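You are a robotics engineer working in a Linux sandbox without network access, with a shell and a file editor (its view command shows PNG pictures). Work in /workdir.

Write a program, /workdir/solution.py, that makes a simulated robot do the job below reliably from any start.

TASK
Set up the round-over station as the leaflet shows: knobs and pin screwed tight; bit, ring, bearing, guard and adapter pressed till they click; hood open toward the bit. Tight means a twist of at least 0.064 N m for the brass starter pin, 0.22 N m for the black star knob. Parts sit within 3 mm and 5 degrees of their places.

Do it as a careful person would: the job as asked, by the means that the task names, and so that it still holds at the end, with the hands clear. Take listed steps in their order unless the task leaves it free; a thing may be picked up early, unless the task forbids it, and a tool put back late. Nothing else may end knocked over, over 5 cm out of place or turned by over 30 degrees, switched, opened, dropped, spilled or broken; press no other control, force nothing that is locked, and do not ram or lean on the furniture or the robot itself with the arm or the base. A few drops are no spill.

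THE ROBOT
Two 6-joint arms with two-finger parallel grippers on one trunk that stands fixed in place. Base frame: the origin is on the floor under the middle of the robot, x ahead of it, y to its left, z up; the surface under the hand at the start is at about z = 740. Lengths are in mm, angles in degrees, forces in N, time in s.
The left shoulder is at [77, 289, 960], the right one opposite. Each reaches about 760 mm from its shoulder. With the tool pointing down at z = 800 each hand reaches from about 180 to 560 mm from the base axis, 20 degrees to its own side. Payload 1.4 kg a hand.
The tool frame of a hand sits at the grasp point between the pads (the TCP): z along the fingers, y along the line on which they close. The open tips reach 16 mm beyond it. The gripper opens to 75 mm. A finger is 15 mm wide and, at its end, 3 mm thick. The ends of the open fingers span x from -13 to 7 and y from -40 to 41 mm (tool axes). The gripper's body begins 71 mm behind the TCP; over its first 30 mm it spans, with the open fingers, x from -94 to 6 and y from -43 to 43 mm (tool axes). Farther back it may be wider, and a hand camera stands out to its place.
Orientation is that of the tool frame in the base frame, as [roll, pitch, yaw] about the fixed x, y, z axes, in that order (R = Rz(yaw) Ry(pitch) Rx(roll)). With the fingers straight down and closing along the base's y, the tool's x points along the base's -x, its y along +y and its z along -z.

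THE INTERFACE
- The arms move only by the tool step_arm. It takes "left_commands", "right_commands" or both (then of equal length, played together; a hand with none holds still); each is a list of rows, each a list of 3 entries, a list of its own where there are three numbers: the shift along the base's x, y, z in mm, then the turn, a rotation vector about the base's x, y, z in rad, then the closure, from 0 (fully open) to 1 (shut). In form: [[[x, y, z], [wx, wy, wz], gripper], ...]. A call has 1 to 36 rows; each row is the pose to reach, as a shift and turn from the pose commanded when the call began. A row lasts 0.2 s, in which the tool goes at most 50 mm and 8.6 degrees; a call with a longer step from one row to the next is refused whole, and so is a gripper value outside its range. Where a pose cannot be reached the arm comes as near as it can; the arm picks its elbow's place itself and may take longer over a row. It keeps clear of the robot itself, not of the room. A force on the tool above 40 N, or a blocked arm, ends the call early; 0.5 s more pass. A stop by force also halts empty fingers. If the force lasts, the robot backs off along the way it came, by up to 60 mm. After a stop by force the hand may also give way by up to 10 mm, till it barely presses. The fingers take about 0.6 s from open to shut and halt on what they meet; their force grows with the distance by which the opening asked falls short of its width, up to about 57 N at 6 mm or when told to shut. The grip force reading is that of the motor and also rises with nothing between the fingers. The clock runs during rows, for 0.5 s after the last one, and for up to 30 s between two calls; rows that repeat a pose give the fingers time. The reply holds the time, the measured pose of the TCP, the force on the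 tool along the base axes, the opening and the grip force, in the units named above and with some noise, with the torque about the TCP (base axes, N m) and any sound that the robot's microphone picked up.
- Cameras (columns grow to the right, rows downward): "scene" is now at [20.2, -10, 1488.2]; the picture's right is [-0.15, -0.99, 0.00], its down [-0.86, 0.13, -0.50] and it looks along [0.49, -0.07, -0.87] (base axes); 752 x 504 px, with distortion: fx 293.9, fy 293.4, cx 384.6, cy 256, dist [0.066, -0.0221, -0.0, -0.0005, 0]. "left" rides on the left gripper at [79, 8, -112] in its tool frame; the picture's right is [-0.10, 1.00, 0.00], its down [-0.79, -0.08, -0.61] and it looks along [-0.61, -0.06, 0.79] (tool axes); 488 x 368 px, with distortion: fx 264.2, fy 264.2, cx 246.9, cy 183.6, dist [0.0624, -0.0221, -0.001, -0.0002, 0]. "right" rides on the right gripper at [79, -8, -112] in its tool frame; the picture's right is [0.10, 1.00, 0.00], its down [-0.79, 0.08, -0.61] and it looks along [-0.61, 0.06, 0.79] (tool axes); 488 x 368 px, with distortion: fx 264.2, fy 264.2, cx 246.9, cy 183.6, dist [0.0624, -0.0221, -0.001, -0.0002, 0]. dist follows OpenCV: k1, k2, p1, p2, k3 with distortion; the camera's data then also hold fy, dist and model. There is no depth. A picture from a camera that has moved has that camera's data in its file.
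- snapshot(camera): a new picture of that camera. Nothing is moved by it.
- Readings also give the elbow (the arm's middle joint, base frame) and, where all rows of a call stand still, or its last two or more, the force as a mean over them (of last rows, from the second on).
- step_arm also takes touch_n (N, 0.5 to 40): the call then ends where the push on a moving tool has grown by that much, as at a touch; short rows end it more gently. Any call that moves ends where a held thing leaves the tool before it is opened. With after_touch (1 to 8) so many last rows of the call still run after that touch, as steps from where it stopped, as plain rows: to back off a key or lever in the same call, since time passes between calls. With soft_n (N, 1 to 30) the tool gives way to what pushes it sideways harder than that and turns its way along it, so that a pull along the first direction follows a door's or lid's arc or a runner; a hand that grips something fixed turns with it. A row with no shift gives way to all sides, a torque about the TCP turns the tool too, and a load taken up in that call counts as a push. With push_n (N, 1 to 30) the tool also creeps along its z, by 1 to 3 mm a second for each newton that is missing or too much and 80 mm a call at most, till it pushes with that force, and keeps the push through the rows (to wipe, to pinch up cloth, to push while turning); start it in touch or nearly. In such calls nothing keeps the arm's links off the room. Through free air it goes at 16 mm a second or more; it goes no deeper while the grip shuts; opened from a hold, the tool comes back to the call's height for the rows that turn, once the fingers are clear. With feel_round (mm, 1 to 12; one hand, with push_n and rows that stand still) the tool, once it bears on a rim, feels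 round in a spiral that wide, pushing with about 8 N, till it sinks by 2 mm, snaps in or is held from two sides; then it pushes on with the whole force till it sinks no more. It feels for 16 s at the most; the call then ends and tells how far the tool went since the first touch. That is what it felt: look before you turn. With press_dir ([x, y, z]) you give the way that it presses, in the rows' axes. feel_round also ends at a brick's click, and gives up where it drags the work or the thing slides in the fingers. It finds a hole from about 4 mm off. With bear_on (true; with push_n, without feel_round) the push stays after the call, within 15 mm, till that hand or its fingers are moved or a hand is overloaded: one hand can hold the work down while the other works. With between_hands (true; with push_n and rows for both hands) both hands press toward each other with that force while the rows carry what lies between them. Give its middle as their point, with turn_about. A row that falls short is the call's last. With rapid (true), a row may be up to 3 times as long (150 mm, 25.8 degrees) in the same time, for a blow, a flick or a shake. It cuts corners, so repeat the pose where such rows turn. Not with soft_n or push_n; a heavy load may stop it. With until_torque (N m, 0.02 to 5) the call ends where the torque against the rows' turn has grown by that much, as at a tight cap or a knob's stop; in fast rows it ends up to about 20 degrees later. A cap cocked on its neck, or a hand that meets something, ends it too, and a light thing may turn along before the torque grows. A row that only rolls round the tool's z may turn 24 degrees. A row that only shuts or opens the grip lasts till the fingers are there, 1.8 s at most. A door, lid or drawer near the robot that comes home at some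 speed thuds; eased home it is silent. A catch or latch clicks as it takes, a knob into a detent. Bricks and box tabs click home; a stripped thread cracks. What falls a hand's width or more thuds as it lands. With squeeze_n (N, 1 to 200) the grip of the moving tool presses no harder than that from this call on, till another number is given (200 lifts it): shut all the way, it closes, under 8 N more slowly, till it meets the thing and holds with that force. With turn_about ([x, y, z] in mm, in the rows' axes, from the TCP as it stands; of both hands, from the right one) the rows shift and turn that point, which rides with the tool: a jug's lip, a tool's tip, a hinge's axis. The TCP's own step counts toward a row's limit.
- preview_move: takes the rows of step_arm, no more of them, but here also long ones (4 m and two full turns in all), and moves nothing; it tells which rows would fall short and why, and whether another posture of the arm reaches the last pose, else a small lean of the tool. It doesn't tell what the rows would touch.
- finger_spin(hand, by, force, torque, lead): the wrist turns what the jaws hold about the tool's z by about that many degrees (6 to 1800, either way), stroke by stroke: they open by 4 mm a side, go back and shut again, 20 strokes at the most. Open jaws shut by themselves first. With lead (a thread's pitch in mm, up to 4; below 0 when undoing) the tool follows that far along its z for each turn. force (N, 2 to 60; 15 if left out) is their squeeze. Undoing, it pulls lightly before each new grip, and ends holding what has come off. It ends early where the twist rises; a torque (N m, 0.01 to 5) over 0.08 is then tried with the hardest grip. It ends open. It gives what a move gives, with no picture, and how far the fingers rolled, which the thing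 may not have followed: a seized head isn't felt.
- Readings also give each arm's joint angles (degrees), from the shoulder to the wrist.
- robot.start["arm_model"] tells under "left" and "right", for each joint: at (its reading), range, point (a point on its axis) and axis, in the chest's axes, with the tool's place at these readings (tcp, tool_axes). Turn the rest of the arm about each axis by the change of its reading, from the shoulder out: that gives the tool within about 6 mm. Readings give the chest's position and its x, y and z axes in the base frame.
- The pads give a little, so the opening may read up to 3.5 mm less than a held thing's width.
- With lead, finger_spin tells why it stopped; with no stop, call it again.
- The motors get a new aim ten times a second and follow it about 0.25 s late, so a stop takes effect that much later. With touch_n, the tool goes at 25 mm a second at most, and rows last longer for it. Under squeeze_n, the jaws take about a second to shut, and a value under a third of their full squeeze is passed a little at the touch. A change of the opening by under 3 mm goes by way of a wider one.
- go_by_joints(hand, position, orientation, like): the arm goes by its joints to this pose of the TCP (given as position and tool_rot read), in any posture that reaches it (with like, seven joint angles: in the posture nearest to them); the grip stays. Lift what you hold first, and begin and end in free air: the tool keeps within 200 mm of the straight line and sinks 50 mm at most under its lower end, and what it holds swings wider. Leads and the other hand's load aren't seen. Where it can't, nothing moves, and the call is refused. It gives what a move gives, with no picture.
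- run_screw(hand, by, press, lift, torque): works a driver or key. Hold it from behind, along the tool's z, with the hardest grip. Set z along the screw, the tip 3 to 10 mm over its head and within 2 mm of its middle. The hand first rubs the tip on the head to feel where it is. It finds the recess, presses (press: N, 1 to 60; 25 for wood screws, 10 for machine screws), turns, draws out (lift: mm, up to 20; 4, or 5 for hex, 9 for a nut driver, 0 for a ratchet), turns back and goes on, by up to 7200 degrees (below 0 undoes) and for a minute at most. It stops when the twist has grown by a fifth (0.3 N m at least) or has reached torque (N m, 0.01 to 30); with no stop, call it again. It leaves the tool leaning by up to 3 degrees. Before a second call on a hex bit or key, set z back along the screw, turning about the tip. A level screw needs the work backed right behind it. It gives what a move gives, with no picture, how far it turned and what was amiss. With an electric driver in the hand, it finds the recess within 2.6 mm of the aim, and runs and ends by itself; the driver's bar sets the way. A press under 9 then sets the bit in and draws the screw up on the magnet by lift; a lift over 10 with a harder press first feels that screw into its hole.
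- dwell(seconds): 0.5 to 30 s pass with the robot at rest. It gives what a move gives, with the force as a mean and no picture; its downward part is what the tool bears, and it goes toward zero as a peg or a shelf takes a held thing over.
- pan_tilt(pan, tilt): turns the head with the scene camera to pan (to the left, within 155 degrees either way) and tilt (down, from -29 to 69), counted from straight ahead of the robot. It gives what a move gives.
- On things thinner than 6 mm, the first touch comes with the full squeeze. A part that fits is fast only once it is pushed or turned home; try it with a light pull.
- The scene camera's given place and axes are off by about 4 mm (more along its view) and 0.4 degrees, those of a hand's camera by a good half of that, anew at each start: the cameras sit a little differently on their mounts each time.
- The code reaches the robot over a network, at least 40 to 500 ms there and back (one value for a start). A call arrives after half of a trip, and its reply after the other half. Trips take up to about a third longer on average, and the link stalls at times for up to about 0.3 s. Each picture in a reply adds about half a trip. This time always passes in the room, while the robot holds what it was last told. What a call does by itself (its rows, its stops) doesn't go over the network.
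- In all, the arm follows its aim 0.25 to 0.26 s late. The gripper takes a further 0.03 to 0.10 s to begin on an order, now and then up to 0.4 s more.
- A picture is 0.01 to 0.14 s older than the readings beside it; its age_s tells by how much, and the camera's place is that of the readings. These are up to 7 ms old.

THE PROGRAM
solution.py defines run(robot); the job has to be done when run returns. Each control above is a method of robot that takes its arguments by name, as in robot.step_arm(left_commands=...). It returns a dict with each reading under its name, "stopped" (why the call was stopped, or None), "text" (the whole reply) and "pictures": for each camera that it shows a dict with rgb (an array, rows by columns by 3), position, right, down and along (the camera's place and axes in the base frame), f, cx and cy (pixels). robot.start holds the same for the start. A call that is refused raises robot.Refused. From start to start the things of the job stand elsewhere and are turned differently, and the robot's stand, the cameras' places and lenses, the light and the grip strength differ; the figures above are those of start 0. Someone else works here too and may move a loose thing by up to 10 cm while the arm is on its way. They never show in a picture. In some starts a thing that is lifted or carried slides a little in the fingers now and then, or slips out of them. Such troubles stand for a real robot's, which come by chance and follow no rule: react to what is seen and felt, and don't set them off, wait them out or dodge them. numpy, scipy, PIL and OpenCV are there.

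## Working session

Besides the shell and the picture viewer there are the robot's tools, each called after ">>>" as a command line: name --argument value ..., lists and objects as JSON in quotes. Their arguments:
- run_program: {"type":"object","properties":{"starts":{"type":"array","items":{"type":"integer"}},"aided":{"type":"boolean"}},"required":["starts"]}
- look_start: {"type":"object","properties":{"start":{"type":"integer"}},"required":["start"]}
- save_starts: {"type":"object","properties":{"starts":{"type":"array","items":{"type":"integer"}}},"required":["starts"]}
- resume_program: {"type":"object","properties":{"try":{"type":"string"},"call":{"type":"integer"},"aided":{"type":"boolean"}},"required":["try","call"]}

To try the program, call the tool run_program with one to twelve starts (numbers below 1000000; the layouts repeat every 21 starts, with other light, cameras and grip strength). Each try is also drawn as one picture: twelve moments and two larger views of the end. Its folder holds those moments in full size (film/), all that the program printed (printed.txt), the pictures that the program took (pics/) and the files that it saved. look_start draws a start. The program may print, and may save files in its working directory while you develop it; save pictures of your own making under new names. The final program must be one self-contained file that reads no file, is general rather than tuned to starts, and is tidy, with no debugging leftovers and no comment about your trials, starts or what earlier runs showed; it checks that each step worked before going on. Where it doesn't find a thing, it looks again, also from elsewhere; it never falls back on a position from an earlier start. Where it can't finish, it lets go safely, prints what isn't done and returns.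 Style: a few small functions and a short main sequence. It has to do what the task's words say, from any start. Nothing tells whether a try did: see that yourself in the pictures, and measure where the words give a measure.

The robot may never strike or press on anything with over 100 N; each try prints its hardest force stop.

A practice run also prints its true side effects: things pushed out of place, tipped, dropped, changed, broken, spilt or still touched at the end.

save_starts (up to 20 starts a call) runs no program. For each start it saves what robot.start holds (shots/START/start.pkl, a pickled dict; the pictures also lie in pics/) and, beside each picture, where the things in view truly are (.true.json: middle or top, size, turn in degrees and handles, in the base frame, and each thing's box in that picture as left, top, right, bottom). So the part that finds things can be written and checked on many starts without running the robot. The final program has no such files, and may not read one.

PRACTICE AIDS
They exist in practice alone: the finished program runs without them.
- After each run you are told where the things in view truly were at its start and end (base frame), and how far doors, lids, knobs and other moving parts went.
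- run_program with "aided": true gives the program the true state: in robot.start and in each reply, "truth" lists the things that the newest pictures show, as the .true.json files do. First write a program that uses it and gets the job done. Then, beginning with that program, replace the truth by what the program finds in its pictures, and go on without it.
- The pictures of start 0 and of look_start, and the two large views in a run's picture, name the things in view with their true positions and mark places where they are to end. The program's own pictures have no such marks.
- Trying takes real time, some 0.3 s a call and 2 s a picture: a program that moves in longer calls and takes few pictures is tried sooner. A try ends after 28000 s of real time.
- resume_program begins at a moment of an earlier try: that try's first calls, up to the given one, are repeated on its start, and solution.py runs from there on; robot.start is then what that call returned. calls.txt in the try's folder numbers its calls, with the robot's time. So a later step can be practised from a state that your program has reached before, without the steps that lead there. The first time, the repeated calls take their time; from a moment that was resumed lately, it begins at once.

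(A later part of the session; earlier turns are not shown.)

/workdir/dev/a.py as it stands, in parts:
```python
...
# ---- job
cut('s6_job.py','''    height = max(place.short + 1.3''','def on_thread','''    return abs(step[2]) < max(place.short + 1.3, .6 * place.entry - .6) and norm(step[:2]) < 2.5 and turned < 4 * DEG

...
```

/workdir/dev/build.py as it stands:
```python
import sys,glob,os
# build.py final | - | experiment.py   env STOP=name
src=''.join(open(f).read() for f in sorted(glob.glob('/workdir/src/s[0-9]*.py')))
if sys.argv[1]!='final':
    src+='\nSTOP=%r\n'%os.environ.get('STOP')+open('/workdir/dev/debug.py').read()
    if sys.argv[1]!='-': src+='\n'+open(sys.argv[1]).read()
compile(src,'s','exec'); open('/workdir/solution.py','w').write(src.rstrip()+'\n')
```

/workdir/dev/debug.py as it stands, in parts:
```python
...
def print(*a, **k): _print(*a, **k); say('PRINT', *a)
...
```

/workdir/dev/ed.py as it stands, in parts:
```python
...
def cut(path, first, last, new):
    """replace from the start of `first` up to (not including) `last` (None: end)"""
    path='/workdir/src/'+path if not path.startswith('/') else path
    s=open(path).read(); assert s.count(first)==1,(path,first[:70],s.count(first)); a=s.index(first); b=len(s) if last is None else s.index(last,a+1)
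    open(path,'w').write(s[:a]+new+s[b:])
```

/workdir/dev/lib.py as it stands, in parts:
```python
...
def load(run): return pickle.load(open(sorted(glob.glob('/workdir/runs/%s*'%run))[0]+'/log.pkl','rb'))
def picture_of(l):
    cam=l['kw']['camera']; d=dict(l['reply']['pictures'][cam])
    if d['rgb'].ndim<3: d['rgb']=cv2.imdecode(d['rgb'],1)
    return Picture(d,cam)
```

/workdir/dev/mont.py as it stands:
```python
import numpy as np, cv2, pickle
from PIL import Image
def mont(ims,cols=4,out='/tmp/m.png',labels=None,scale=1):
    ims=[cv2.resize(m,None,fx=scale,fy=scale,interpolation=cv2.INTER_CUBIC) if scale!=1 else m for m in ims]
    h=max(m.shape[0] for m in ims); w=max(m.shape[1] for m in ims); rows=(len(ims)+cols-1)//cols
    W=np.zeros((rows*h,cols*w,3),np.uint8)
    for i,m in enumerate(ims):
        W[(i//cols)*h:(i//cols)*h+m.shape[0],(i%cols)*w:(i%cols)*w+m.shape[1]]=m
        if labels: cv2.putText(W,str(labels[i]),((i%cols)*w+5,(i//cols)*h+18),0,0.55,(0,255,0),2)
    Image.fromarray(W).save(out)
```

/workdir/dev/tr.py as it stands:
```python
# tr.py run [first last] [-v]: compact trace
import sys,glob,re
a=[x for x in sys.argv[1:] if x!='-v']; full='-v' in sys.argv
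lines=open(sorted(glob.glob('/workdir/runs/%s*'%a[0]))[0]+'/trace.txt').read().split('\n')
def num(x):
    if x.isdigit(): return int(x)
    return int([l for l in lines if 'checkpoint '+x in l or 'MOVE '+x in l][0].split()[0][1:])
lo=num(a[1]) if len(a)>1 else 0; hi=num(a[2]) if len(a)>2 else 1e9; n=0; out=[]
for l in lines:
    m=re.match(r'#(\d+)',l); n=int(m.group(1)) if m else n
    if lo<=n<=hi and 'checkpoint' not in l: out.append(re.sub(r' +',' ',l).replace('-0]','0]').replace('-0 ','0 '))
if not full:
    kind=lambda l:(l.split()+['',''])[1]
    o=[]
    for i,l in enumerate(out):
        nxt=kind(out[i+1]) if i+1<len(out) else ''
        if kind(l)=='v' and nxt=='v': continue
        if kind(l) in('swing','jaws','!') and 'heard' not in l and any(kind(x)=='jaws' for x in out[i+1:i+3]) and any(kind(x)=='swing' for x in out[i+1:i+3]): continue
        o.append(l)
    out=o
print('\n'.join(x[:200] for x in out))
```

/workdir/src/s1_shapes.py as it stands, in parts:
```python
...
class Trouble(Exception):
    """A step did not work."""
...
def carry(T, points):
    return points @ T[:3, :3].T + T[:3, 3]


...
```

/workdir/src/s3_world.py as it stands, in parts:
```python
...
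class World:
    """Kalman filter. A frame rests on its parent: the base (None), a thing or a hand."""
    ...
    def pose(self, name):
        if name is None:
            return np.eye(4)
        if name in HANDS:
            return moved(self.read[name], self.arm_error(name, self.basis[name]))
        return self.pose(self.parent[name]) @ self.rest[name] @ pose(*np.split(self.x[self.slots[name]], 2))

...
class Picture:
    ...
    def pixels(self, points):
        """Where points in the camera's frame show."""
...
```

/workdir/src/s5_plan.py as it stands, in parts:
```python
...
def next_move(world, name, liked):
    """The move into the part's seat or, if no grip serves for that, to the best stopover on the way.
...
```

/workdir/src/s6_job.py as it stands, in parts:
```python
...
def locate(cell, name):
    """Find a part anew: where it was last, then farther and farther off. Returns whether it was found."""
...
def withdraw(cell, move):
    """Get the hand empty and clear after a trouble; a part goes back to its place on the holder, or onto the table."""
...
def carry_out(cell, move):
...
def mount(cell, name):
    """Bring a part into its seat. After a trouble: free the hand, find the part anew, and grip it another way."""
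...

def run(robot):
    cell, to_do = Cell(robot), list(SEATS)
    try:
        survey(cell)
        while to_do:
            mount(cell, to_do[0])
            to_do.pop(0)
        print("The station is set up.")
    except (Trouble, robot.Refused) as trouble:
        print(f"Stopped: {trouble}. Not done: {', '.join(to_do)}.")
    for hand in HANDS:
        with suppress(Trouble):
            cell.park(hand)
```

```bash
cd /workdir/dev; ls ../runs | tail -30; for s in 0 1 2 5 7 12; do echo == $s; grep -E "PRINT|DROP|drop" ../runs/022_start${s}*/trace.txt | grep -v "^--" | awk -F: '{print}' | sed 's/.*trace.txt://' | uniq -c -f1 | head -30; done
```

```text
017_start2
018_start0
018_start12
018_start13
018_start16
018_start2
018_start3
018_start4
018_start5
018_start7
018_start8
019_start0
019_start13
019_start2
019_start3
020_start0
020_start1
020_start12
020_start16
020_start19
020_start2
020_start5
020_start7
021_start0
022_start0
022_start1
022_start12
022_start2
022_start5
022_start7
== 0
      1 #86 DROPPED bearing (399.6 124.8 833.1 y29.3 t2.2)
      1 #86 PRINT Trouble: test drop of the bearing.
     11 #92 PRINT Trouble: no grip brings the bearing to its place.
      1 #132 PRINT GAVE UP the bearing could not be mounted
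      1 #383 DROPPED left knob (439.6 247.0 852.0 y-14.2 t0.6)
      1 #383 PRINT Trouble: test drop of the left knob.
      1 #620 DROPPED hood (445.9 -156.7 873.4 y8.9 t0.5)
      1 #620 PRINT Trouble: test drop of the hood.
     11 #630 PRINT Trouble: no grip brings the hood to its place.
      1 #685 PRINT GAVE UP the hood could not be mounted
      1 #752 DROPPED guard (461.8 -7.2 897.2 y0.6 t0.3)
      1 #752 PRINT Trouble: test drop of the guard.
      1 #800 PRINT The station is set up.
== 1
      1 #132 PRINT Trouble: the pin slipped out of the fingers.
      1 #541 DROPPED hood (364.7 -196.7 854.7 y-3.2 t1.2)
      1 #541 PRINT Trouble: test drop of the hood.
      1 #600 DROPPED adapter (497.5 -117.7 861.0 y25.7 t0.7)
      1 #600 PRINT Trouble: test drop of the adapter.
      1 #677 DROPPED right featherboard (488.9 -164.9 910.9 y-0.9 t2.7)
      1 #677 PRINT Trouble: test drop of the right featherboard.
     11 #683 PRINT Trouble: no grip brings the right featherboard to its place.
      1 #723 PRINT GAVE UP the right featherboard could not be mounted
      1 #825 DROPPED guard (477.9 75.5 899.6 y-2.8 t0.6)
      1 #825 PRINT Trouble: test drop of the guard.
      1 #885 PRINT The station is set up.
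      1 #47 DROPPED ring (530.4 118.1 818.1 y-32.7 t0.5)
      1 #47 PRINT Trouble: test drop of the ring.
      1 #193 PRINT Trouble: the ring does not go in.
      1 #273 PRINT Trouble: the ring does not sit fast in its place.
      1 #275 PRINT Trouble: no grip brings the ring to its place.
      1 #320 DROPPED bearing (495.7 67.2 838.1 y-2.2 t0.6)
      1 #320 PRINT Trouble: test drop of the bearing.
     11 #341 PRINT Trouble: no grip brings the bearing to its place.
      1 #381 PRINT GAVE UP the bearing could not be mounted
      1 #392 DROPPED pin (438.2 281.5 841.1 y-6.2 t0.8)
      1 #392 PRINT Trouble: test drop of the pin.
      1 #602 PRINT Trouble: the pin does not go in.
      5 #638 PRINT Trouble: the fingers met something beside the pin.
     11 #886 PRINT Trouble: the fence does not sit fast in its place.
      1 #1076 PRINT GAVE UP the fence could not be mounted
      1 #1167 DROPPED right knob (469.1 239.1 847.2 y-22.3 t1.0)
      1 #1167 PRINT Trouble: test drop of the right knob.
      2 #1183 PRINT Trouble: the right hand is blocked.
== 2
      1 #56 DROPPED ring (550.4 115.1 836.7 y-26.4 t0.2)
      1 #56 PRINT Trouble: test drop of the ring.
      1 #572 DROPPED hood (281.9 -218.7 958.3 y134.7 t13.4)
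      1 #572 PRINT Trouble: test drop of the hood.
     11 #653 PRINT Trouble: no grip brings the hood to its place.
      1 #713 PRINT GAVE UP the hood could not be mounted
      1 #728 DROPPED right featherboard (548.5 70.3 880.9 y-11.0 t1.5)
      1 #728 PRINT Trouble: test drop of the right featherboard.
      1 #844 DROPPED left featherboard (565.7 118.1 887.2 y-11.0 t3.0)
      1 #844 PRINT Trouble: test drop of the left featherboard.
      1 #959 PRINT The station is set up.
== 5
      1 #113 DROPPED bearing (447.1 -24.6 831.3 y-34.2 t1.1)
      1 #113 PRINT Trouble: test drop of the bearing.
      1 #273 DROPPED fence (441.3 -227.5 855.8 y58.7 t5.9)
      1 #273 PRINT Trouble: test drop of the fence.
     11 #279 PRINT Trouble: no grip brings the fence to its place.
      1 #319 PRINT GAVE UP the fence could not be mounted
      1 #524 PRINT The station is set up.
== 7
      1 #45 DROPPED ring (516.6 53.6 824.7 y-14.6 t0.7)
      1 #45 PRINT Trouble: test drop of the ring.
      1 #60 PRINT Trouble: the right hand is blocked.
      1 #164 PRINT Trouble: the ring does not sit fast in its place.
      1 #342 DROPPED fence (474.7 -357.8 823.7 y73.5 t2.0)
      1 #342 PRINT Trouble: test drop of the fence.
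      1 #394 DROPPED left knob (463.9 171.7 807.5 y-19.7 t0.6)
      1 #394 PRINT Trouble: test drop of the left knob.
      1 #632 DROPPED hood (487.6 -141.8 864.3 y1.5 t0.5)
      1 #632 PRINT Trouble: test drop of the hood.
     11 #638 PRINT Trouble: no grip brings the hood to its place.
      1 #678 PRINT GAVE UP the hood could not be mounted
      1 #803 PRINT The station is set up.
== 12
      1 #47 DROPPED ring (530.4 118.1 818.1 y-32.7 t0.5)
      1 #47 PRINT Trouble: test drop of the ring.
      1 #193 PRINT Trouble: the ring does not go in.
      1 #273 PRINT Trouble: the ring does not sit fast in its place.
      1 #275 PRINT Trouble: no grip brings the ring to its place.
      1 #320 DROPPED bearing (495.7 67.2 838.1 y-2.2 t0.6)
      1 #320 PRINT Trouble: test drop of the bearing.
     11 #341 PRINT Trouble: no grip brings the bearing to its place.
      1 #381 PRINT GAVE UP the bearing could not be mounted
      1 #392 DROPPED pin (438.2 281.5 841.1 y-6.2 t0.8)
      1 #392 PRINT Trouble: test drop of the pin.
      1 #602 PRINT Trouble: the pin does not go in.
      5 #638 PRINT Trouble: the fingers met something beside the pin.
     11 #886 PRINT Trouble: the fence does not sit fast in its place.
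      1 #1076 PRINT GAVE UP the fence could not be mounted
      1 #1167 DROPPED right knob (469.1 239.1 847.2 y-22.3 t1.0)
      1 #1167 PRINT Trouble: test drop of the right knob.
      2 #1183 PRINT Trouble: the right hand is blocked.
      1 #1324 PRINT Trouble: the right knob slipped out of the fingers.
      8 #1330 PRINT Trouble: no grip brings the right knob to its place.
      1 #1366 PRINT GAVE UP the right knob could not be mounted
      1 #1366 PRINT The station is set up.
```

```bash
cd /workdir/dev; cat d1.py; cat lay.py; cat lib.py; cat ed.py
```

```text
# practice: let go of some parts on the way, to test the recovery
DROP = []; RNG = []; DONE = ['plate']
CHOICE, COUNT = eval(%r), %d
_send0 = Cell.send
def _send(cell, hand, poses, hold=1, **k):
    held = cell.held(hand); f = sys._getframe(1)
    if held and held[0] in DROP and f.f_code.co_name == 'travel' and f.f_back.f_code.co_name == 'hover':
        name = held[0]; DROP.remove(name); n = int(RNG[0].uniform(.15, .9) * len(poses)) + 1
        if n > 33: _send0(cell, hand, poses[:n - 10], 0); poses = poses[n - 10:]; n = 10
        steps = [step_between(cell.aim[hand], T) for T in poses[:n + 2]]
        rows = [[s[:3].tolist(), s[3:].tolist(), 1.0 if i < n else max(0, 1 - (cell.world.opening[hand] + 8) / 75)] for i, s in enumerate(steps)]
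        cell.take(cell.robot.step_arm(**{hand + '_commands': rows})); cell.aim[hand] = poses[len(rows) - 1]; cell.closure[hand] = rows[-1][2]
        cell.world.attach(name, None, NUDGED); say('DROPPED', name, ps(cell.world.pose(name)))
        raise Lost('test drop of the ' + name)
    return _send0(cell, hand, poses, hold, **k)
Cell.send = _send
_mount1 = mount
def mount(cell, name):
    if not RNG:
        RNG.append(np.random.default_rng(int(abs(sum(cell.robot.start['pictures']['scene']['position'])) * 1000) + %d))
        DROP.extend(RNG[0].choice(CHOICE or list(SEATS), COUNT, replace=False))
    if SEATS[name].base not in DONE: return
    try: _mount1(cell, name); DONE.append(name)
    except Trouble as e: print('GAVE UP', e)
from lib import *
PLATE={s:(440,-30) for s in range(21)}; PLATE.update({s:(440,-130) for s in (1,7,15)}); PLATE.update({s:(490,-80) for s in (2,6,16,17)}); PLATE[12]=(490,20)
def truth(s):
    T={}
    for f in glob.glob('/workdir/shots/%d/pics/*.true.json'%s):
        for t in json.load(open(f))['things']: T[t['name']]=t
    return T
def world_of(s):
    T=truth(s); w=World(); P=lambda n: at(*T[n]['centre'][:2],740,(T[n]['yaw']+90)*DEG)
    for h in HANDS: w.note_arm(h,tool(250,440*side_of(h),1000),joints_for(h,tool(250,440*side_of(h),1000))); w.opening[h]=75
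    w.put('plate',None,at(*PLATE[s],779.8),STANDING); w.put('leaflet',None,at(PLATE[s][0]+240,PLATE[s][1],740),STANDING)
    if 'drilled bit holder' in T: H=P('drilled bit holder')
    else: H=P('red insert ring')@at(-23,-40)
    w.put('holder',None,H,STANDING)
    for n,t in ON_HOLDER.items(): w.put(n,'holder',t,SEATED)
    if 'aluminium fence' in T: w.put('fence',None,P('aluminium fence')@at(17.5),STANDING)
    if 'grey dust hood' in T: w.put('hood',None,P('grey dust hood'),STANDING)
    if 'blue hose adapter' in T: w.put('adapter',None,P('blue hose adapter'),STANDING)
    return w
def short(n): return ''.join(x[:3] for x in n.split())
if __name__=='__main__':
  for s in eval(sys.argv[1]):
    w=world_of(s); out=[]; t=time.time(); only=sys.argv[2].split(',') if len(sys.argv)>2 else None
    for n,seat in SEATS.items():
        if n not in w.things: out.append(n+' ?'); w.put(n,seat.base,seat.rest,SEATED); continue
        for k in range(3):
            if only and kind_of(n) not in only: break
            try: m=next_move(w,n,8)
            except Trouble: out.append(short(n)+' XXX'); break
            A,B=w.pose(n)@m.hold@DOWN,w.pose(m.place.base)@m.end@m.hold@DOWN
            out.append('%s %s p%.0f %.0f>%.0f'%(short(n),m.hand[0],np.arcsin(A[2,0])/DEG,yaw_of(A)/DEG,yaw_of(B)/DEG)+('' if m.final else ' via %s %.0f,%.0f t%.0f'%(m.place.base,*m.end[:2,3],tilt_of(m.end)/DEG)))
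            w.put(n,m.place.base,m.end,SEATED)
            if m.final: break
        w.put(n,seat.base,seat.rest,SEATED)
    print(s,' | '.join(out),'%.0fs'%(time.time()-t),flush=True)
import os; os.environ['OMP_NUM_THREADS']='1'; os.environ['OPENBLAS_NUM_THREADS']='1'
import sys,pickle,time,glob,json
sys.path.insert(0,'/workdir/dev')
for f in sorted(glob.glob('/workdir/src/s[0-9]*.py')): exec(compile(open(f).read(),f,'exec'))
from mont import mont
np.set_printoptions(precision=1,suppress=True,linewidth=200)
def tool_of(r,h): return pose(r[h+'_position'],Rotation.from_euler('xyz',r[h+'_tool_rot'],degrees=True).as_rotvec())
def q_of(r,h): return np.radians(np.delete(r[h+'_joint angles'],2))
def overlay(world,pic,scale=2,names=None,gamma=1):
    im=cv2.resize(pic.rgb,None,fx=scale,fy=scale,interpolation=cv2.INTER_CUBIC).clip(0,255)
    im=(255*(im/255)**gamma).astype(np.uint8)
    e=Edges(world,pic,names or [n for n in world.things if n!='table']+list(HANDS),world.scene(),9000)
    for p,m in zip(e.pixels,e.normals):
        t=m[::-1]*(1,-1)*0.5; a=((p+t+.5)*scale-.5)*16; b=((p-t+.5)*scale-.5)*16
        cv2.line(im,tuple(a.astype(int)),tuple(b.astype(int)),(0,255,0),1,cv2.LINE_AA,4)
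    return im
def ps(T): return '(%.1f %.1f %.1f y%.1f t%.1f)'%(*T[:3,3],yaw_of(T)/DEG,tilt_of(T)/DEG)

def load(run): return pickle.load(open(sorted(glob.glob('/workdir/runs/%s*'%run))[0]+'/log.pkl','rb'))
def picture_of(l):
    cam=l['kw']['camera']; d=dict(l['reply']['pictures'][cam])
    if d['rgb'].ndim<3: d['rgb']=cv2.imdecode(d['rgb'],1)
    return Picture(d,cam)
def sub(path, old, new):
    path='/workdir/src/'+path if not path.startswith('/') else path
    s=open(path).read(); assert s.count(old)==1,(path,old[:70],s.count(old)); open(path,'w').write(s.replace(old,new))
def cut(path, first, last, new):
    """replace from the start of `first` up to (not including) `last` (None: end)"""
    path='/workdir/src/'+path if not path.startswith('/') else path
    s=open(path).read(); assert s.count(first)==1,(path,first[:70],s.count(first)); a=s.index(first); b=len(s) if last is None else s.index(last,a+1)
    open(path,'w').write(s[:a]+new+s[b:])
```

```bash
cd /workdir/dev; python3 tr.py 022_start12 47 320 | cut -c1-170 | awk 'NR<=150'
```

```text
#47 DROPPED ring (530.4 118.1 818.1 y-32.7 t0.5)
#47 PRINT Trouble: test drop of the ring.
#47 withdraw
#48 jaws 72.0 [-1 0 0]
#49 locate
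#51 look plate 0.85 holder 0.75
#51 search ring True (539.3 198.5 756.1 y107.0 t22.8) <546 206 755 y-152 t156> <420 260 767 y-3 t0> 67/0.90/0.50/535,195,y113,t23 65/0.88/0.51/536,195,y28,t26 65/0.89/0.5
#53 look plate 0.70 holder 0.78
#53 search ring True (541.7 199.2 752.8 y119.0 t25.9) <546 206 755 y-152 t156> <420 260 767 y-3 t0> 51/0.87/0.41/541,199,y118,t25 50/0.86/0.41/540,199,y174,t26 47/0.84/0.
#53 MOVE ring left (537.9 199.3 773.5 y-81.1 t19.1) > plate True (475.9 17.5 792.3 y-36.8 t40.0)
#55 look plate 0.83 ring 0.71 (542.3 199.1 751.5 y118.6 t25.1) <546 206 755 y-152 t156> <420 260 767 y-3 t0>
#57 v [1.3 -0.4 23.6|0.1 -0.3 0.1] [0 0 1]
#58 look plate 0.87 ring 0.70 (542.3 199.1 751.7 y118.5 t25.0) <546 206 755 y-152 t156> <420 260 767 y-3 t0>
#60 v [-0.1 -0.1 0.8|0.1 -0.1 -0.2] [-1 0 1]
#61 jaws 53.7 [-2 0 1]
#63 look plate 0.84 ring 0.88 (543.9 198.4 786.3 y120.8 t24.9) <547 206 789 y-152 t156> <420 260 767 y-3 t0>
#63 insert
#65 look plate 0.87 ring 0.90 (480.9 13.0 811.3 y153.9 t1.0) <487 22 814 y-119 t179> <420 260 767 y-3 t0>
#66 v [-1.3 0.7 14.1|0.3 0.5 -0.5] [0 0 0]
#67 look plate 0.84 ring 0.70 (482.1 12.8 787.4 y154.8 t0.7) <488 22 791 y-118 t180> <420 260 767 y-3 t0>
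#72 v [1.4 -1.6 4.9|-0.3 -0.3 -0.0] [-4 3 7]
#73 look plate 0.88 ring 0.74 (485.2 10.2 778.8 y155.2 t0.5) <491 19 782 y-118 t179> <420 260 767 y-3 t0>
#75 look plate 0.84 ring 0.69 (483.4 11.7 785.4 y155.3 t0.3) <489 20 789 y-118 t179> <420 260 767 y-3 t0>
#80 v [1.6 -0.5 4.4|-0.3 -0.4 0.2] [-4 3 7]
#81 look plate 0.88 ring 0.71 (485.0 10.4 779.1 y155.3 t0.6) <491 19 782 y-118 t179> <420 260 767 y-3 t0>
#83 look plate 0.84 ring 0.70 (483.4 11.5 787.1 y155.3 t0.4) <489 20 790 y-118 t179> <420 260 767 y-3 t0>
#89 v [1.6 -0.9 3.7|-0.3 -0.4 0.2] [-4 3 7]
#90 look plate 0.88 ring 0.74 (485.2 10.3 779.1 y155.3 t0.7) <491 19 782 y-118 t178> <420 260 767 y-3 t0>
#92 v [0.7 -0.8 17.3|-0.2 -0.1 -0.0] [1 -1 0]
#93 look plate 0.75 ring 0.74 (483.7 11.3 790.1 y155.2 t0.2) <490 20 793 y-118 t179> <420 260 767 y-3 t0>
#99 v [1.9 -1.1 5.2|-0.3 -0.4 0.1] [-4 3 9]
#100 look plate 0.85 ring 0.71 (485.4 10.4 779.1 y155.3 t0.6) <491 19 782 y-118 t178> <420 260 767 y-3 t0>
#102 v [-0.5 -0.2 17.4|-0.1 -0.1 0.1] [0 0 -1]
#103 look plate 0.81 ring 0.74 (482.7 12.0 790.1 y155.3 t0.1) <489 21 793 y-118 t179> <420 260 767 y-3 t0>
#112 v [2.1 -1.5 4.9|-0.3 -0.3 -0.0] [-5 3 8]
#113 look plate 0.85 ring 0.65 (485.8 10.1 779.1 y155.2 t0.5) <492 19 782 y-118 t178> <420 260 767 y-3 t0>
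#115 look plate 0.64 ring 0.74 (483.5 11.5 789.8 y155.3 t0.1) <490 20 792 y-118 t179> <420 260 767 y-3 t0>
#121 v [2.1 -1.1 4.7|-0.5 -0.4 0.0] [-6 4 13]
#122 look plate 0.83 ring 0.71 (485.7 10.3 779.0 y155.2 t0.7) <492 19 782 y-118 t178> <420 260 767 y-3 t0>
#125 v [-0.4 0.7 16.3|-0.0 0.3 -0.0] [-1 0 1]
#126 look plate 0.83 ring 0.76 (482.8 12.3 789.3 y155.2 t0.3) <489 21 792 y-118 t179> <420 260 767 y-3 t0>
#131 v [2.8 -0.9 5.5|-0.3 -0.6 0.2] [-5 3 9]
#132 look plate 0.84 ring 0.73 (485.9 10.7 779.1 y155.4 t0.7) <492 19 782 y-118 t178> <420 260 767 y-3 t0>
#134 look plate 0.85 ring 0.72 (483.1 12.2 786.2 y155.3 t0.2) <489 21 789 y-118 t179> <420 260 767 y-3 t0>
#145 v [2.1 -1.4 3.5|-0.5 -0.4 0.0] [-5 4 12]
#146 look plate 0.86 ring 0.72 (485.8 10.2 779.1 y155.2 t1.0) <492 19 782 y-118 t177> <420 260 767 y-3 t0>
#148 look plate 0.85 ring 0.72 (483.3 12.6 787.3 y155.3 t0.4) <489 21 791 y-118 t179> <420 260 767 y-3 t0>
#157 v [1.8 -1.6 3.4|-0.6 -0.5 -0.1] [-5 5 13]
#158 look plate 0.86 ring 0.72 (485.8 10.1 779.2 y155.2 t1.0) <492 19 782 y-118 t177> <420 260 767 y-3 t0>
#161 v [-1.5 1.1 16.1|0.1 0.2 0.1] [-1 1 0]
#162 look plate 0.82 ring 0.71 (481.5 12.9 788.8 y155.3 t0.4) <488 21 791 y-118 t179> <420 260 767 y-3 t0>
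#168 v [2.3 -1.7 5.4|-0.4 -0.7 0.1] [-5 4 11]
#169 look plate 0.85 ring 0.71 (485.6 9.9 779.2 y155.3 t0.9) <492 19 782 y-118 t178> <420 260 767 y-3 t0>
#171 look plate 0.84 ring 0.69 (482.1 12.3 785.9 y155.2 t0.2) <488 21 789 y-118 t179> <420 260 767 y-3 t0>
#180 v [2.0 -1.7 4.2|-0.3 -0.4 0.0] [-6 5 10]
#181 look plate 0.87 ring 0.81 (487.0 8.8 778.8 y155.2 t1.8) <492 19 782 y-118 t178> <420 260 767 y-3 t0>
#183 look plate 0.84 ring 0.74 (483.8 11.1 787.2 y155.2 t0.9) <488 21 791 y-118 t179> <420 260 767 y-3 t0>
#191 v [2.2 -1.5 3.1|-0.4 -0.5 -0.1] [-4 3 11]
#192 look plate 0.86 ring 0.80 (486.2 9.4 778.7 y155.2 t0.9) <491 19 782 y-118 t179> <420 260 767 y-3 t0>
#193 PRINT Trouble: the ring does not go in.
#193 withdraw
#193 put_down
#214 v [1.6 -1.4 -3.5|0.2 -0.2 -0.1] [-1 1 6]
#215 jaws 70.7 [0 0 0]
#216 locate
#220 look plate 0.94 holder 0.84
#220 search ring True (309.9 -27.3 740.0 y0.1 t0.0) <316 -23 743 y-154 t180> <420 260 767 y-3 t0> 111/0.99/0.68/309,-27,y0,t0 107/1.00/0.64/305,-27,y-151,t10 93/0.96/0.60
#222 look plate 0.98 holder nan
#222 search ring True (309.6 -26.5 740.0 y90.0 t0.0) <316 -23 743 y-154 t180> <420 260 767 y-3 t0> 130/1.00/0.79/309,-26,y90,t0 130/1.00/0.79/309,-26,y-179,t0 129/1.00/0.
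#222 MOVE ring left (308.8 -27.2 758.9 y-138.0 t5.0) > plate True (483.7 12.9 792.3 y-144.6 t4.9)
#227 look plate 0.88 ring 0.82 (310.5 -26.6 739.9 y90.0 t0.0) <316 -23 743 y-154 t180> <420 260 767 y-3 t0>
#229 v [0.5 -1.2 23.5|-0.4 -0.2 -0.2] [0 0 1]
#230 look plate nan ring 0.75 (310.7 -26.8 739.9 y90.1 t0.0) <316 -23 743 y-154 t180> <420 260 767 y-3 t0>
#232 v [0.6 0.1 0.3|0.2 -0.2 -0.2] [-1 1 1]
#233 jaws 54.6 [-1 1 0]
#235 look plate 0.95 ring 0.78 (310.8 -27.8 775.3 y90.0 t0.6) <317 -24 778 y-154 t180> <420 260 767 y-3 t0>
#235 insert
#237 look plate 0.81 ring 0.66 (483.1 12.7 811.0 y83.3 t0.4) <488 19 815 y-161 t180> <420 260 767 y-3 t0>
#238 v [-1.3 -0.1 16.9|0.2 -0.4 -0.1] [0 0 0]
#239 look plate 0.76 ring 0.66 (483.7 13.2 790.3 y83.3 t0.4) <489 20 795 y-161 t180> <420 260 767 y-3 t0>
#244 v [0.1 -0.1 4.4|0.3 -0.2 -0.2] [-2 1 7]
#245 look plate 0.74 ring 0.79 (482.4 12.8 773.5 y82.2 t0.8) <491 21 783 y-161 t180> <420 260 767 y-3 t0>
#247 v [-1.9 -0.3 14.8|0.4 -0.5 -1.0] [0 0 -1]
#248 look plate 0.77 ring 0.66 (483.6 12.8 788.6 y82.6 t0.8) <491 20 795 y-161 t180> <420 260 767 y-3 t0>
#261 v [0.9 0.1 1.9|0.1 -0.6 0.2] [0 -1 8]
#262 look plate 0.73 ring 0.80 (485.8 13.3 775.6 y83.5 t0.5) <493 21 783 y-160 t180> <420 260 767 y-3 t0>
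#262 let_go
#264 jaws 64.4 [-1 1 1]
#266 jaws 43.3 [1 -1 -1]
#268 v [-0.6 1.6 6.6|0.4 0.1 -0.1] [0 -1 6]
#268 press
#269 push 8 (483.9 14.9 801.9 y-144.7 t5.8) [-1 0 8] <-0.13 0.05 -0.06>
#270 push 12 (484.4 15.6 800.9 y-144.6 t6.0) [-1 -1 12] <-0.15 0.09 -0.03>
#271 push 15 (484.3 15.7 800.4 y-144.6 t6.1) [-3 0 15] <-0.12 0.03 -0.03>
#271 leave
#273 look plate 0.69 ring 0.61 (486.5 12.7 774.7 y83.6 t4.9) <494 21 783 y-160 t180> <420 260 767 y-3 t0>
#273 PRINT Trouble: the ring does not sit fast in its place.
#273 withdraw
#274 jaws 71.7 [1 -1 0]
#275 PRINT Trouble: no grip brings the ring to its place.
#275 locate
#278 look plate 0.70 holder nan
#278 search ring True (485.2 16.0 784.5 y10.8 t4.3) <494 21 783 y-160 t180> <420 260 767 y-3 t0> 62/0.95/0.42/485,15,y10,t4 61/0.93/0.44/490,13,y0,t0 50/0.92/0.36/479,18,
#280 look plate 0.91 holder 0.77
#280 search ring True (489.1 13.7 780.1 y-0.1 t0.0) <494 21 783 y-160 t180> <420 260 767 y-3 t0> 90/0.98/0.57/491,13,y0,t0 87/0.98/0.55/485,13,y100,t3 86/0.98/0.55/485,14
#280 MOVE ring left (484.1 17.3 799.8 y-36.1 t25.0) > plate True (480.6 17.1 793.2 y-36.6 t25.0)
#282 look plate 0.82 ring 0.74 (489.5 13.8 780.0 y-0.2 t0.0) <494 21 783 y-160 t180> <420 260 767 y-3 t0>
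#283 v [0.9 0.6 23.7|0.0 -0.2 0.1] [-1 0 1]
#284 look plate 0.80 ring 0.76 (489.5 13.7 780.0 y-0.3 t0.0) <494 21 783 y-160 t180> <420 260 767 y-3 t0>
#286 v [-0.4 -1.0 0.6|-0.1 -0.2 -0.1] [0 0 1]
#287 jaws 53.8 [-1 1 1]
#289 look plate 0.81 ring 0.86 (490.1 13.6 815.5 y-0.2 t1.3) <494 20 818 y-160 t179> <420 260 767 y-3 t0>
#289 insert
#291 look plate 0.85 ring 0.83 (483.7 17.0 808.7 y-0.3 t0.9) <488 24 811 y-160 t179> <420 260 767 y-3 t0>
#293 v [1.1 -0.2 15.4|-0.2 -0.3 0.1] [-1 0 1]
#294 look plate 0.71 ring 0.72 (486.3 12.9 789.6 y-0.6 t0.5) <491 19 793 y-160 t179> <420 260 767 y-3 t0>
#298 v [0.2 0.1 4.6|-0.3 0.2 -0.0] [-2 1 11]
#299 look plate 0.74 ring 0.69 (485.9 13.1 778.7 y-0.6 t0.4) <490 19 782 y-160 t179> <420 260 767 y-3 t0>
#299 let_go
#301 jaws 64.0 [-2 0 5]
#303 jaws 42.9 [-1 0 0]
#305 v [-0.0 -0.3 3.7|-0.2 0.1 0.1] [-2 1 0]
#305 press
#306 push 8 (479.7 17.6 796.5 y-36.4 t24.8) [-2 1 8] <0.08 -0.03 -0.01>
#307 push 12 (479.6 17.8 795.4 y-36.4 t24.7) [-3 2 12] <0.09 0.01 0.05>
#308 push 15 (479.7 17.7 795.3 y-36.5 t24.8) [-4 2 16] <0.12 0.01 0.03>
#308 leave
#310 look plate 0.84 ring 0.88 (485.4 13.5 774.4 y-0.7 t2.1) <490 20 776 y-160 t180> <420 260 767 y-3 t0>
#310 MOVE bearing left (414.6 253.5 781.0 y-3.7 t15.0) > bit True (481.6 13.4 804.4 y-0.5 t15.0)
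#312 look plate 0.87 holder 0.86 bearing 0.63 (419.0 253.6 763.3 y-3.8 t0.0) <420 260 767 y-3 t0>
#313 v [0.9 -2.3 23.7|-0.1 -0.3 -0.7] [0 0 1]
#314 look plate 0.86 holder 0.84 bearing 0.78 (419.0 253.6 763.3 y-3.8 t0.0) <420 260 767 y-3 t0>
#316 v [0.7 0.6 -0.0|0.1 0.1 0.1] [0 0 1]
#317 jaws 17.7 [0 -1 4]
#319 look plate 0.92 bearing 0.90 (419.8 254.9 800.0 y-3.8 t1.2) <421 261 803 y-3 t0>
#319 insert
#320 DROPPED bearing (495.7 67.2 838.1 y-2.2 t0.6)
#320 PRINT Trouble: test drop of the bearing.
#320 withdraw
```

```bash
cd /workdir/dev; python3 tr.py 022_start12 298 312 -v | cut -c1-170; for s in 2 7; do echo == $s; python3 tr.py 022_start${s} 44 220 | grep -E "search|heard|MOVE|PRINT|push" | cut -c1-150 | head -30; done; ls ../runs/022_start12; cat ../runs/022_start12/*.txt | grep -i -E "truly|ring" | head
```

```text
#298 v [0.2 0.1 4.6|-0.3 0.2 -0.0] [-2 1 11]
#299 look plate 0.74 ring 0.69 (485.9 13.1 778.7 y-0.6 t0.4) <490 19 782 y-160 t179> <420 260 767 y-3 t0>
#299 let_go
#301 jaws 64.0 [-2 0 5]
#303 jaws 42.9 [-1 0 0]
#304 v [0.4 -1.5 8.1|-0.8 -0.2 0.1] [0 0 0]
#305 v [-0.0 -0.3 3.7|-0.2 0.1 0.1] [-2 1 0]
#305 press
#306 push 8 (479.7 17.6 796.5 y-36.4 t24.8) [-2 1 8] <0.08 -0.03 -0.01>
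#307 push 12 (479.6 17.8 795.4 y-36.4 t24.7) [-3 2 12] <0.09 0.01 0.05>
#308 push 15 (479.7 17.7 795.3 y-36.5 t24.8) [-4 2 16] <0.12 0.01 0.03>
#308 leave
#310 look plate 0.84 ring 0.88 (485.4 13.5 774.4 y-0.7 t2.1) <490 20 776 y-160 t180> <420 260 767 y-3 t0>
#310 MOVE bearing left (414.6 253.5 781.0 y-3.7 t15.0) > bit True (481.6 13.4 804.4 y-0.5 t15.0)
#312 look plate 0.87 holder 0.86 bearing 0.63 (419.0 253.6 763.3 y-3.8 t0.0) <420 260 767 y-3 t0>
== 2
#46 MOVE ring left (527.6 239.0 785.6 y-18.6 t30.0) > plate True (486.9 -74.5 793.0 y-36.2 t30.0)
#56 PRINT Trouble: test drop of the ring.
#60 search ring True (548.9 159.4 795.7 y-0.1 t0.0) <545 158 799 y-24 t0> <390 189 767 y-18 t0> 77/0.92/0.56/548,159,y10,t1 77/0.90/0.58/546,158,y-54,
#62 search ring True (548.4 159.1 795.7 y-0.2 t0.0) <545 158 799 y-24 t0> <390 189 767 y-18 t0> 121/0.99/0.79/548,159,y0,t0 119/0.99/0.79/548,159,y179
#62 MOVE ring left (541.3 160.7 815.3 y-12.2 t30.0) > plate True (485.8 -74.8 793.0 y-36.1 t30.0)
#134 ! heard snap
#134 push 8 (486.6 -75.2 796.5 y-36.1 t30.4) [-2 2 8] <0.04 0.00 0.03>
#136 MOVE bearing right (388.1 185.1 780.9 y53.6 t30.0) > bit True (484.2 -78.8 804.1 y-0.4 t29.9)
#161 ! heard snap
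#161 push 8 (485.1 -78.7 804.1 y-0.4 t29.9) [-3 0 9] <-0.05 0.01 0.02>
#164 MOVE pin right (403.1 229.9 787.5 y53.7 t40.0) > plate True (434.8 -147.0 809.3 y24.0 t40.0)
== 7
#45 PRINT Trouble: test drop of the ring.
#49 search ring True (515.1 41.9 740.0 y0.1 t0.0) <517 55 743 y-180 t180> <387 120 767 y2 t0> 67/0.95/0.44/515,41,y0,t0 0/0.26/0.00/476,45,y75,t0 0/0.
#51 search ring True (513.7 42.7 740.0 y-90.0 t0.0) <517 55 743 y-180 t180> <387 120 767 y2 t0> 56/0.96/0.37/513,42,y-90,t0 54/0.95/0.37/513,42,y0,t0 
#51 MOVE ring right (512.4 36.7 759.7 y78.0 t25.0) > plate True (427.2 -144.6 793.2 y23.3 t25.0)
#60 PRINT Trouble: the right hand is blocked.
#67 search ring True (514.9 44.9 740.0 y-0.0 t0.0) <517 55 743 y-180 t180> <387 120 767 y2 t0> 66/0.94/0.45/510,44,y19,t3 65/0.93/0.45/511,44,y-12,t3 
#69 search ring True (514.3 45.4 740.0 y-90.0 t0.0) <517 55 743 y-180 t180> <387 120 767 y2 t0> 54/0.95/0.36/514,45,y-89,t0 53/0.95/0.36/514,45,y0,t0 
#69 MOVE ring left (513.0 51.5 759.7 y-78.0 t25.0) > plate True (428.9 -134.3 793.4 y-48.6 t25.0)
#160 push 8 (427.7 -134.5 803.3 y-49.0 t25.0) [-3 3 9] <0.00 0.02 0.00>
#161 push 12 (427.7 -134.6 802.7 y-49.1 t25.1) [-3 3 12] <0.04 0.02 0.01>
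#162 push 15 (427.9 -134.5 802.2 y-49.0 t25.0) [-3 4 15] <0.10 0.05 -0.03>
#164 PRINT Trouble: the ring does not sit fast in its place.
#166 MOVE ring right (432.6 -139.9 796.2 y131.1 t8.2) > plate True (429.0 -140.2 793.2 y23.4 t15.0)
#197 push 8 (428.6 -141.4 796.2 y23.1 t14.4) [-1 0 8] <-0.04 0.02 -0.01>
#198 push 12 (428.0 -140.9 795.4 y23.1 t14.4) [-1 0 12] <-0.01 0.02 0.02>
#199 push 15 (428.0 -140.9 795.1 y23.2 t14.4) [-2 -1 16] <-0.02 0.04 0.00>
#201 MOVE bearing right (383.6 111.4 781.0 y25.6 t14.9) > bit True (429.3 -140.0 804.6 y23.3 t15.0)
calls.txt
film
film.png
log.pkl
pics
printed.txt
solution.py
trace.txt
Trouble: test drop of the ring.
Trouble: the ring does not go in.
Trouble: the ring does not sit fast in its place.
Trouble: no grip brings the ring to its place.
Trouble: test drop of the bearing.
Trouble: no grip brings the bearing to its place.
Trouble: no grip brings the bearing to its place.
Trouble: no grip brings the bearing to its place.
Trouble: no grip brings the bearing to its place.
Trouble: no grip brings the bearing to its place.
```

```bash
cd /workdir/runs; for d in 01[5-9]* 02*; do [ -f $d/trace.txt ] && echo "$d lifts $(grep -c ' insert' $d/trace.txt) $(grep -E 'PRINT Trouble.*(slipped|slid|shifted)' $d/trace.txt | sed 's/PRINT Trouble: the//' | tr '\n' ' ')"; done
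```

```text
016_start1 lifts 0 
016_start19 lifts 1 
017_start1 lifts 9 
017_start12 lifts 1 
017_start19 lifts 9 
017_start2 lifts 2 
018_start0 lifts 9 
018_start12 lifts 11 
018_start13 lifts 0 
018_start16 lifts 6 
018_start2 lifts 8 
018_start3 lifts 9 
018_start4 lifts 5 
018_start5 lifts 12 
018_start7 lifts 13 
018_start8 lifts 3 
019_start0 lifts 17 
019_start13 lifts 14 
019_start2 lifts 11 #221  fence slid in the fingers. 
019_start3 lifts 1 #15  bit slipped out of the fingers. 
020_start0 lifts 1 
020_start1 lifts 2 #15  bit slipped out of the fingers. 
020_start12 lifts 4 #42  bit slid in the fingers. #155  bit slipped out of the fingers. 
020_start16 lifts 1 
020_start19 lifts 1 
020_start2 lifts 4 
020_start5 lifts 1 
020_start7 lifts 2 
021_start0 lifts 0 
022_start0 lifts 14 
022_start1 lifts 17 #132  pin slipped out of the fingers. 
022_start12 lifts 14 #1324  right knob slipped out of the fingers. 
022_start2 lifts 15 
022_start5 lifts 8 
022_start7 lifts 16 
```

```bash
cd /workdir/dev; python3 - <<'E'
from lib import *
ims=[]
for run,n in (('022_start12',222),('022_start12',230),('022_start12',280),('022_start2',62),('022_start7',51),('022_start0',92)):
    L={l['n']:l for l in load(run)}; l=L[n]; pic=picture_of(l); w=World(); vars(w).update(l['world'])
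    name='bearing' if run=='022_start0' else 'ring'
    p=pic.pixels(carry(inv(w.pose(pic.frame)),w.pose(name)[:3,3]))
    r=70 if name=='ring' else 35
    c=cv2.getRectSubPix(pic.rgb,(2*r,2*r),tuple(map(float,p))); c=cv2.resize(c,(420,420),interpolation=cv2.INTER_CUBIC)
    ims.append((255*(c.clip(0,255)/255)**.7).astype(np.uint8)[::-1,::-1].copy())
mont(ims,3,labels=['down','down','down','up','down','bearing down'])
E
```

```text
(no output)
```

View /tmp/m.png

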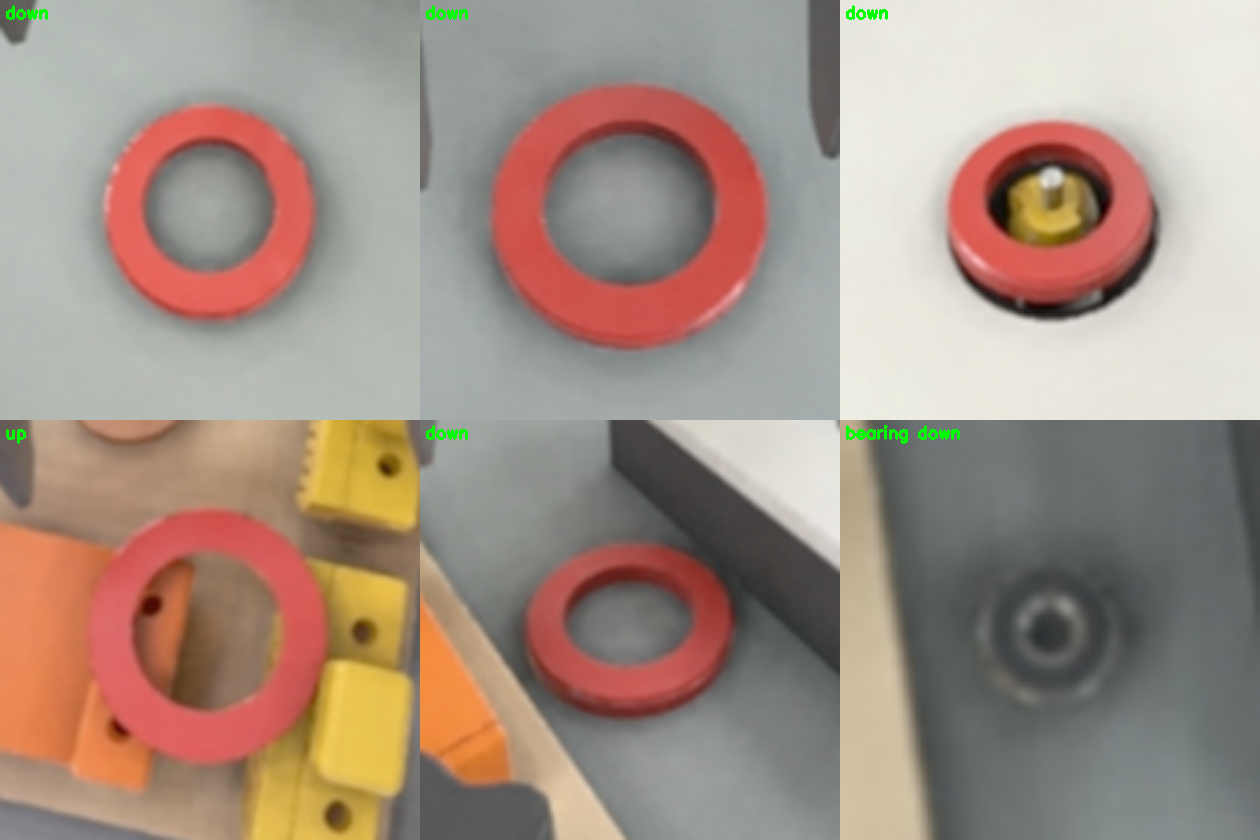

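```bash
cd /workdir/dev; cp -r ../src src_v4; python3 - <<'E'
from ed import *
cut('s6_job.py','def mount(cell, name):','def run(robot):','''def mount(cell, name):
    """Bring a part into its seat. After a trouble: free the hand, find the part anew, and grip it another way."""
    world, troubles = cell.world, 0
    unsure = name == "hood" or world.pose(name)[2, 3] < 0
    for _ in range(14):
        move = None
        try:
            if troubles > 11 or unsure and not locate(cell, name):
                break
            move, unsure = next_move(world, name, (8, 25, -5)[troubles % 3]), False
            carry_out(cell, move)
            if move.final:
                return
        except (Trouble, cell.robot.Refused) as trouble:
            print(f"Trouble: {trouble}.")
            if move:
                withdraw(cell, move)
            troubles += 1 if move else 4
            unsure = isinstance(trouble, Lost) or not move or not world.parent[name]
    raise Trouble(f"the {name} could not be mounted")


''')
E
python3 build.py -
```

```text
(no output)
```

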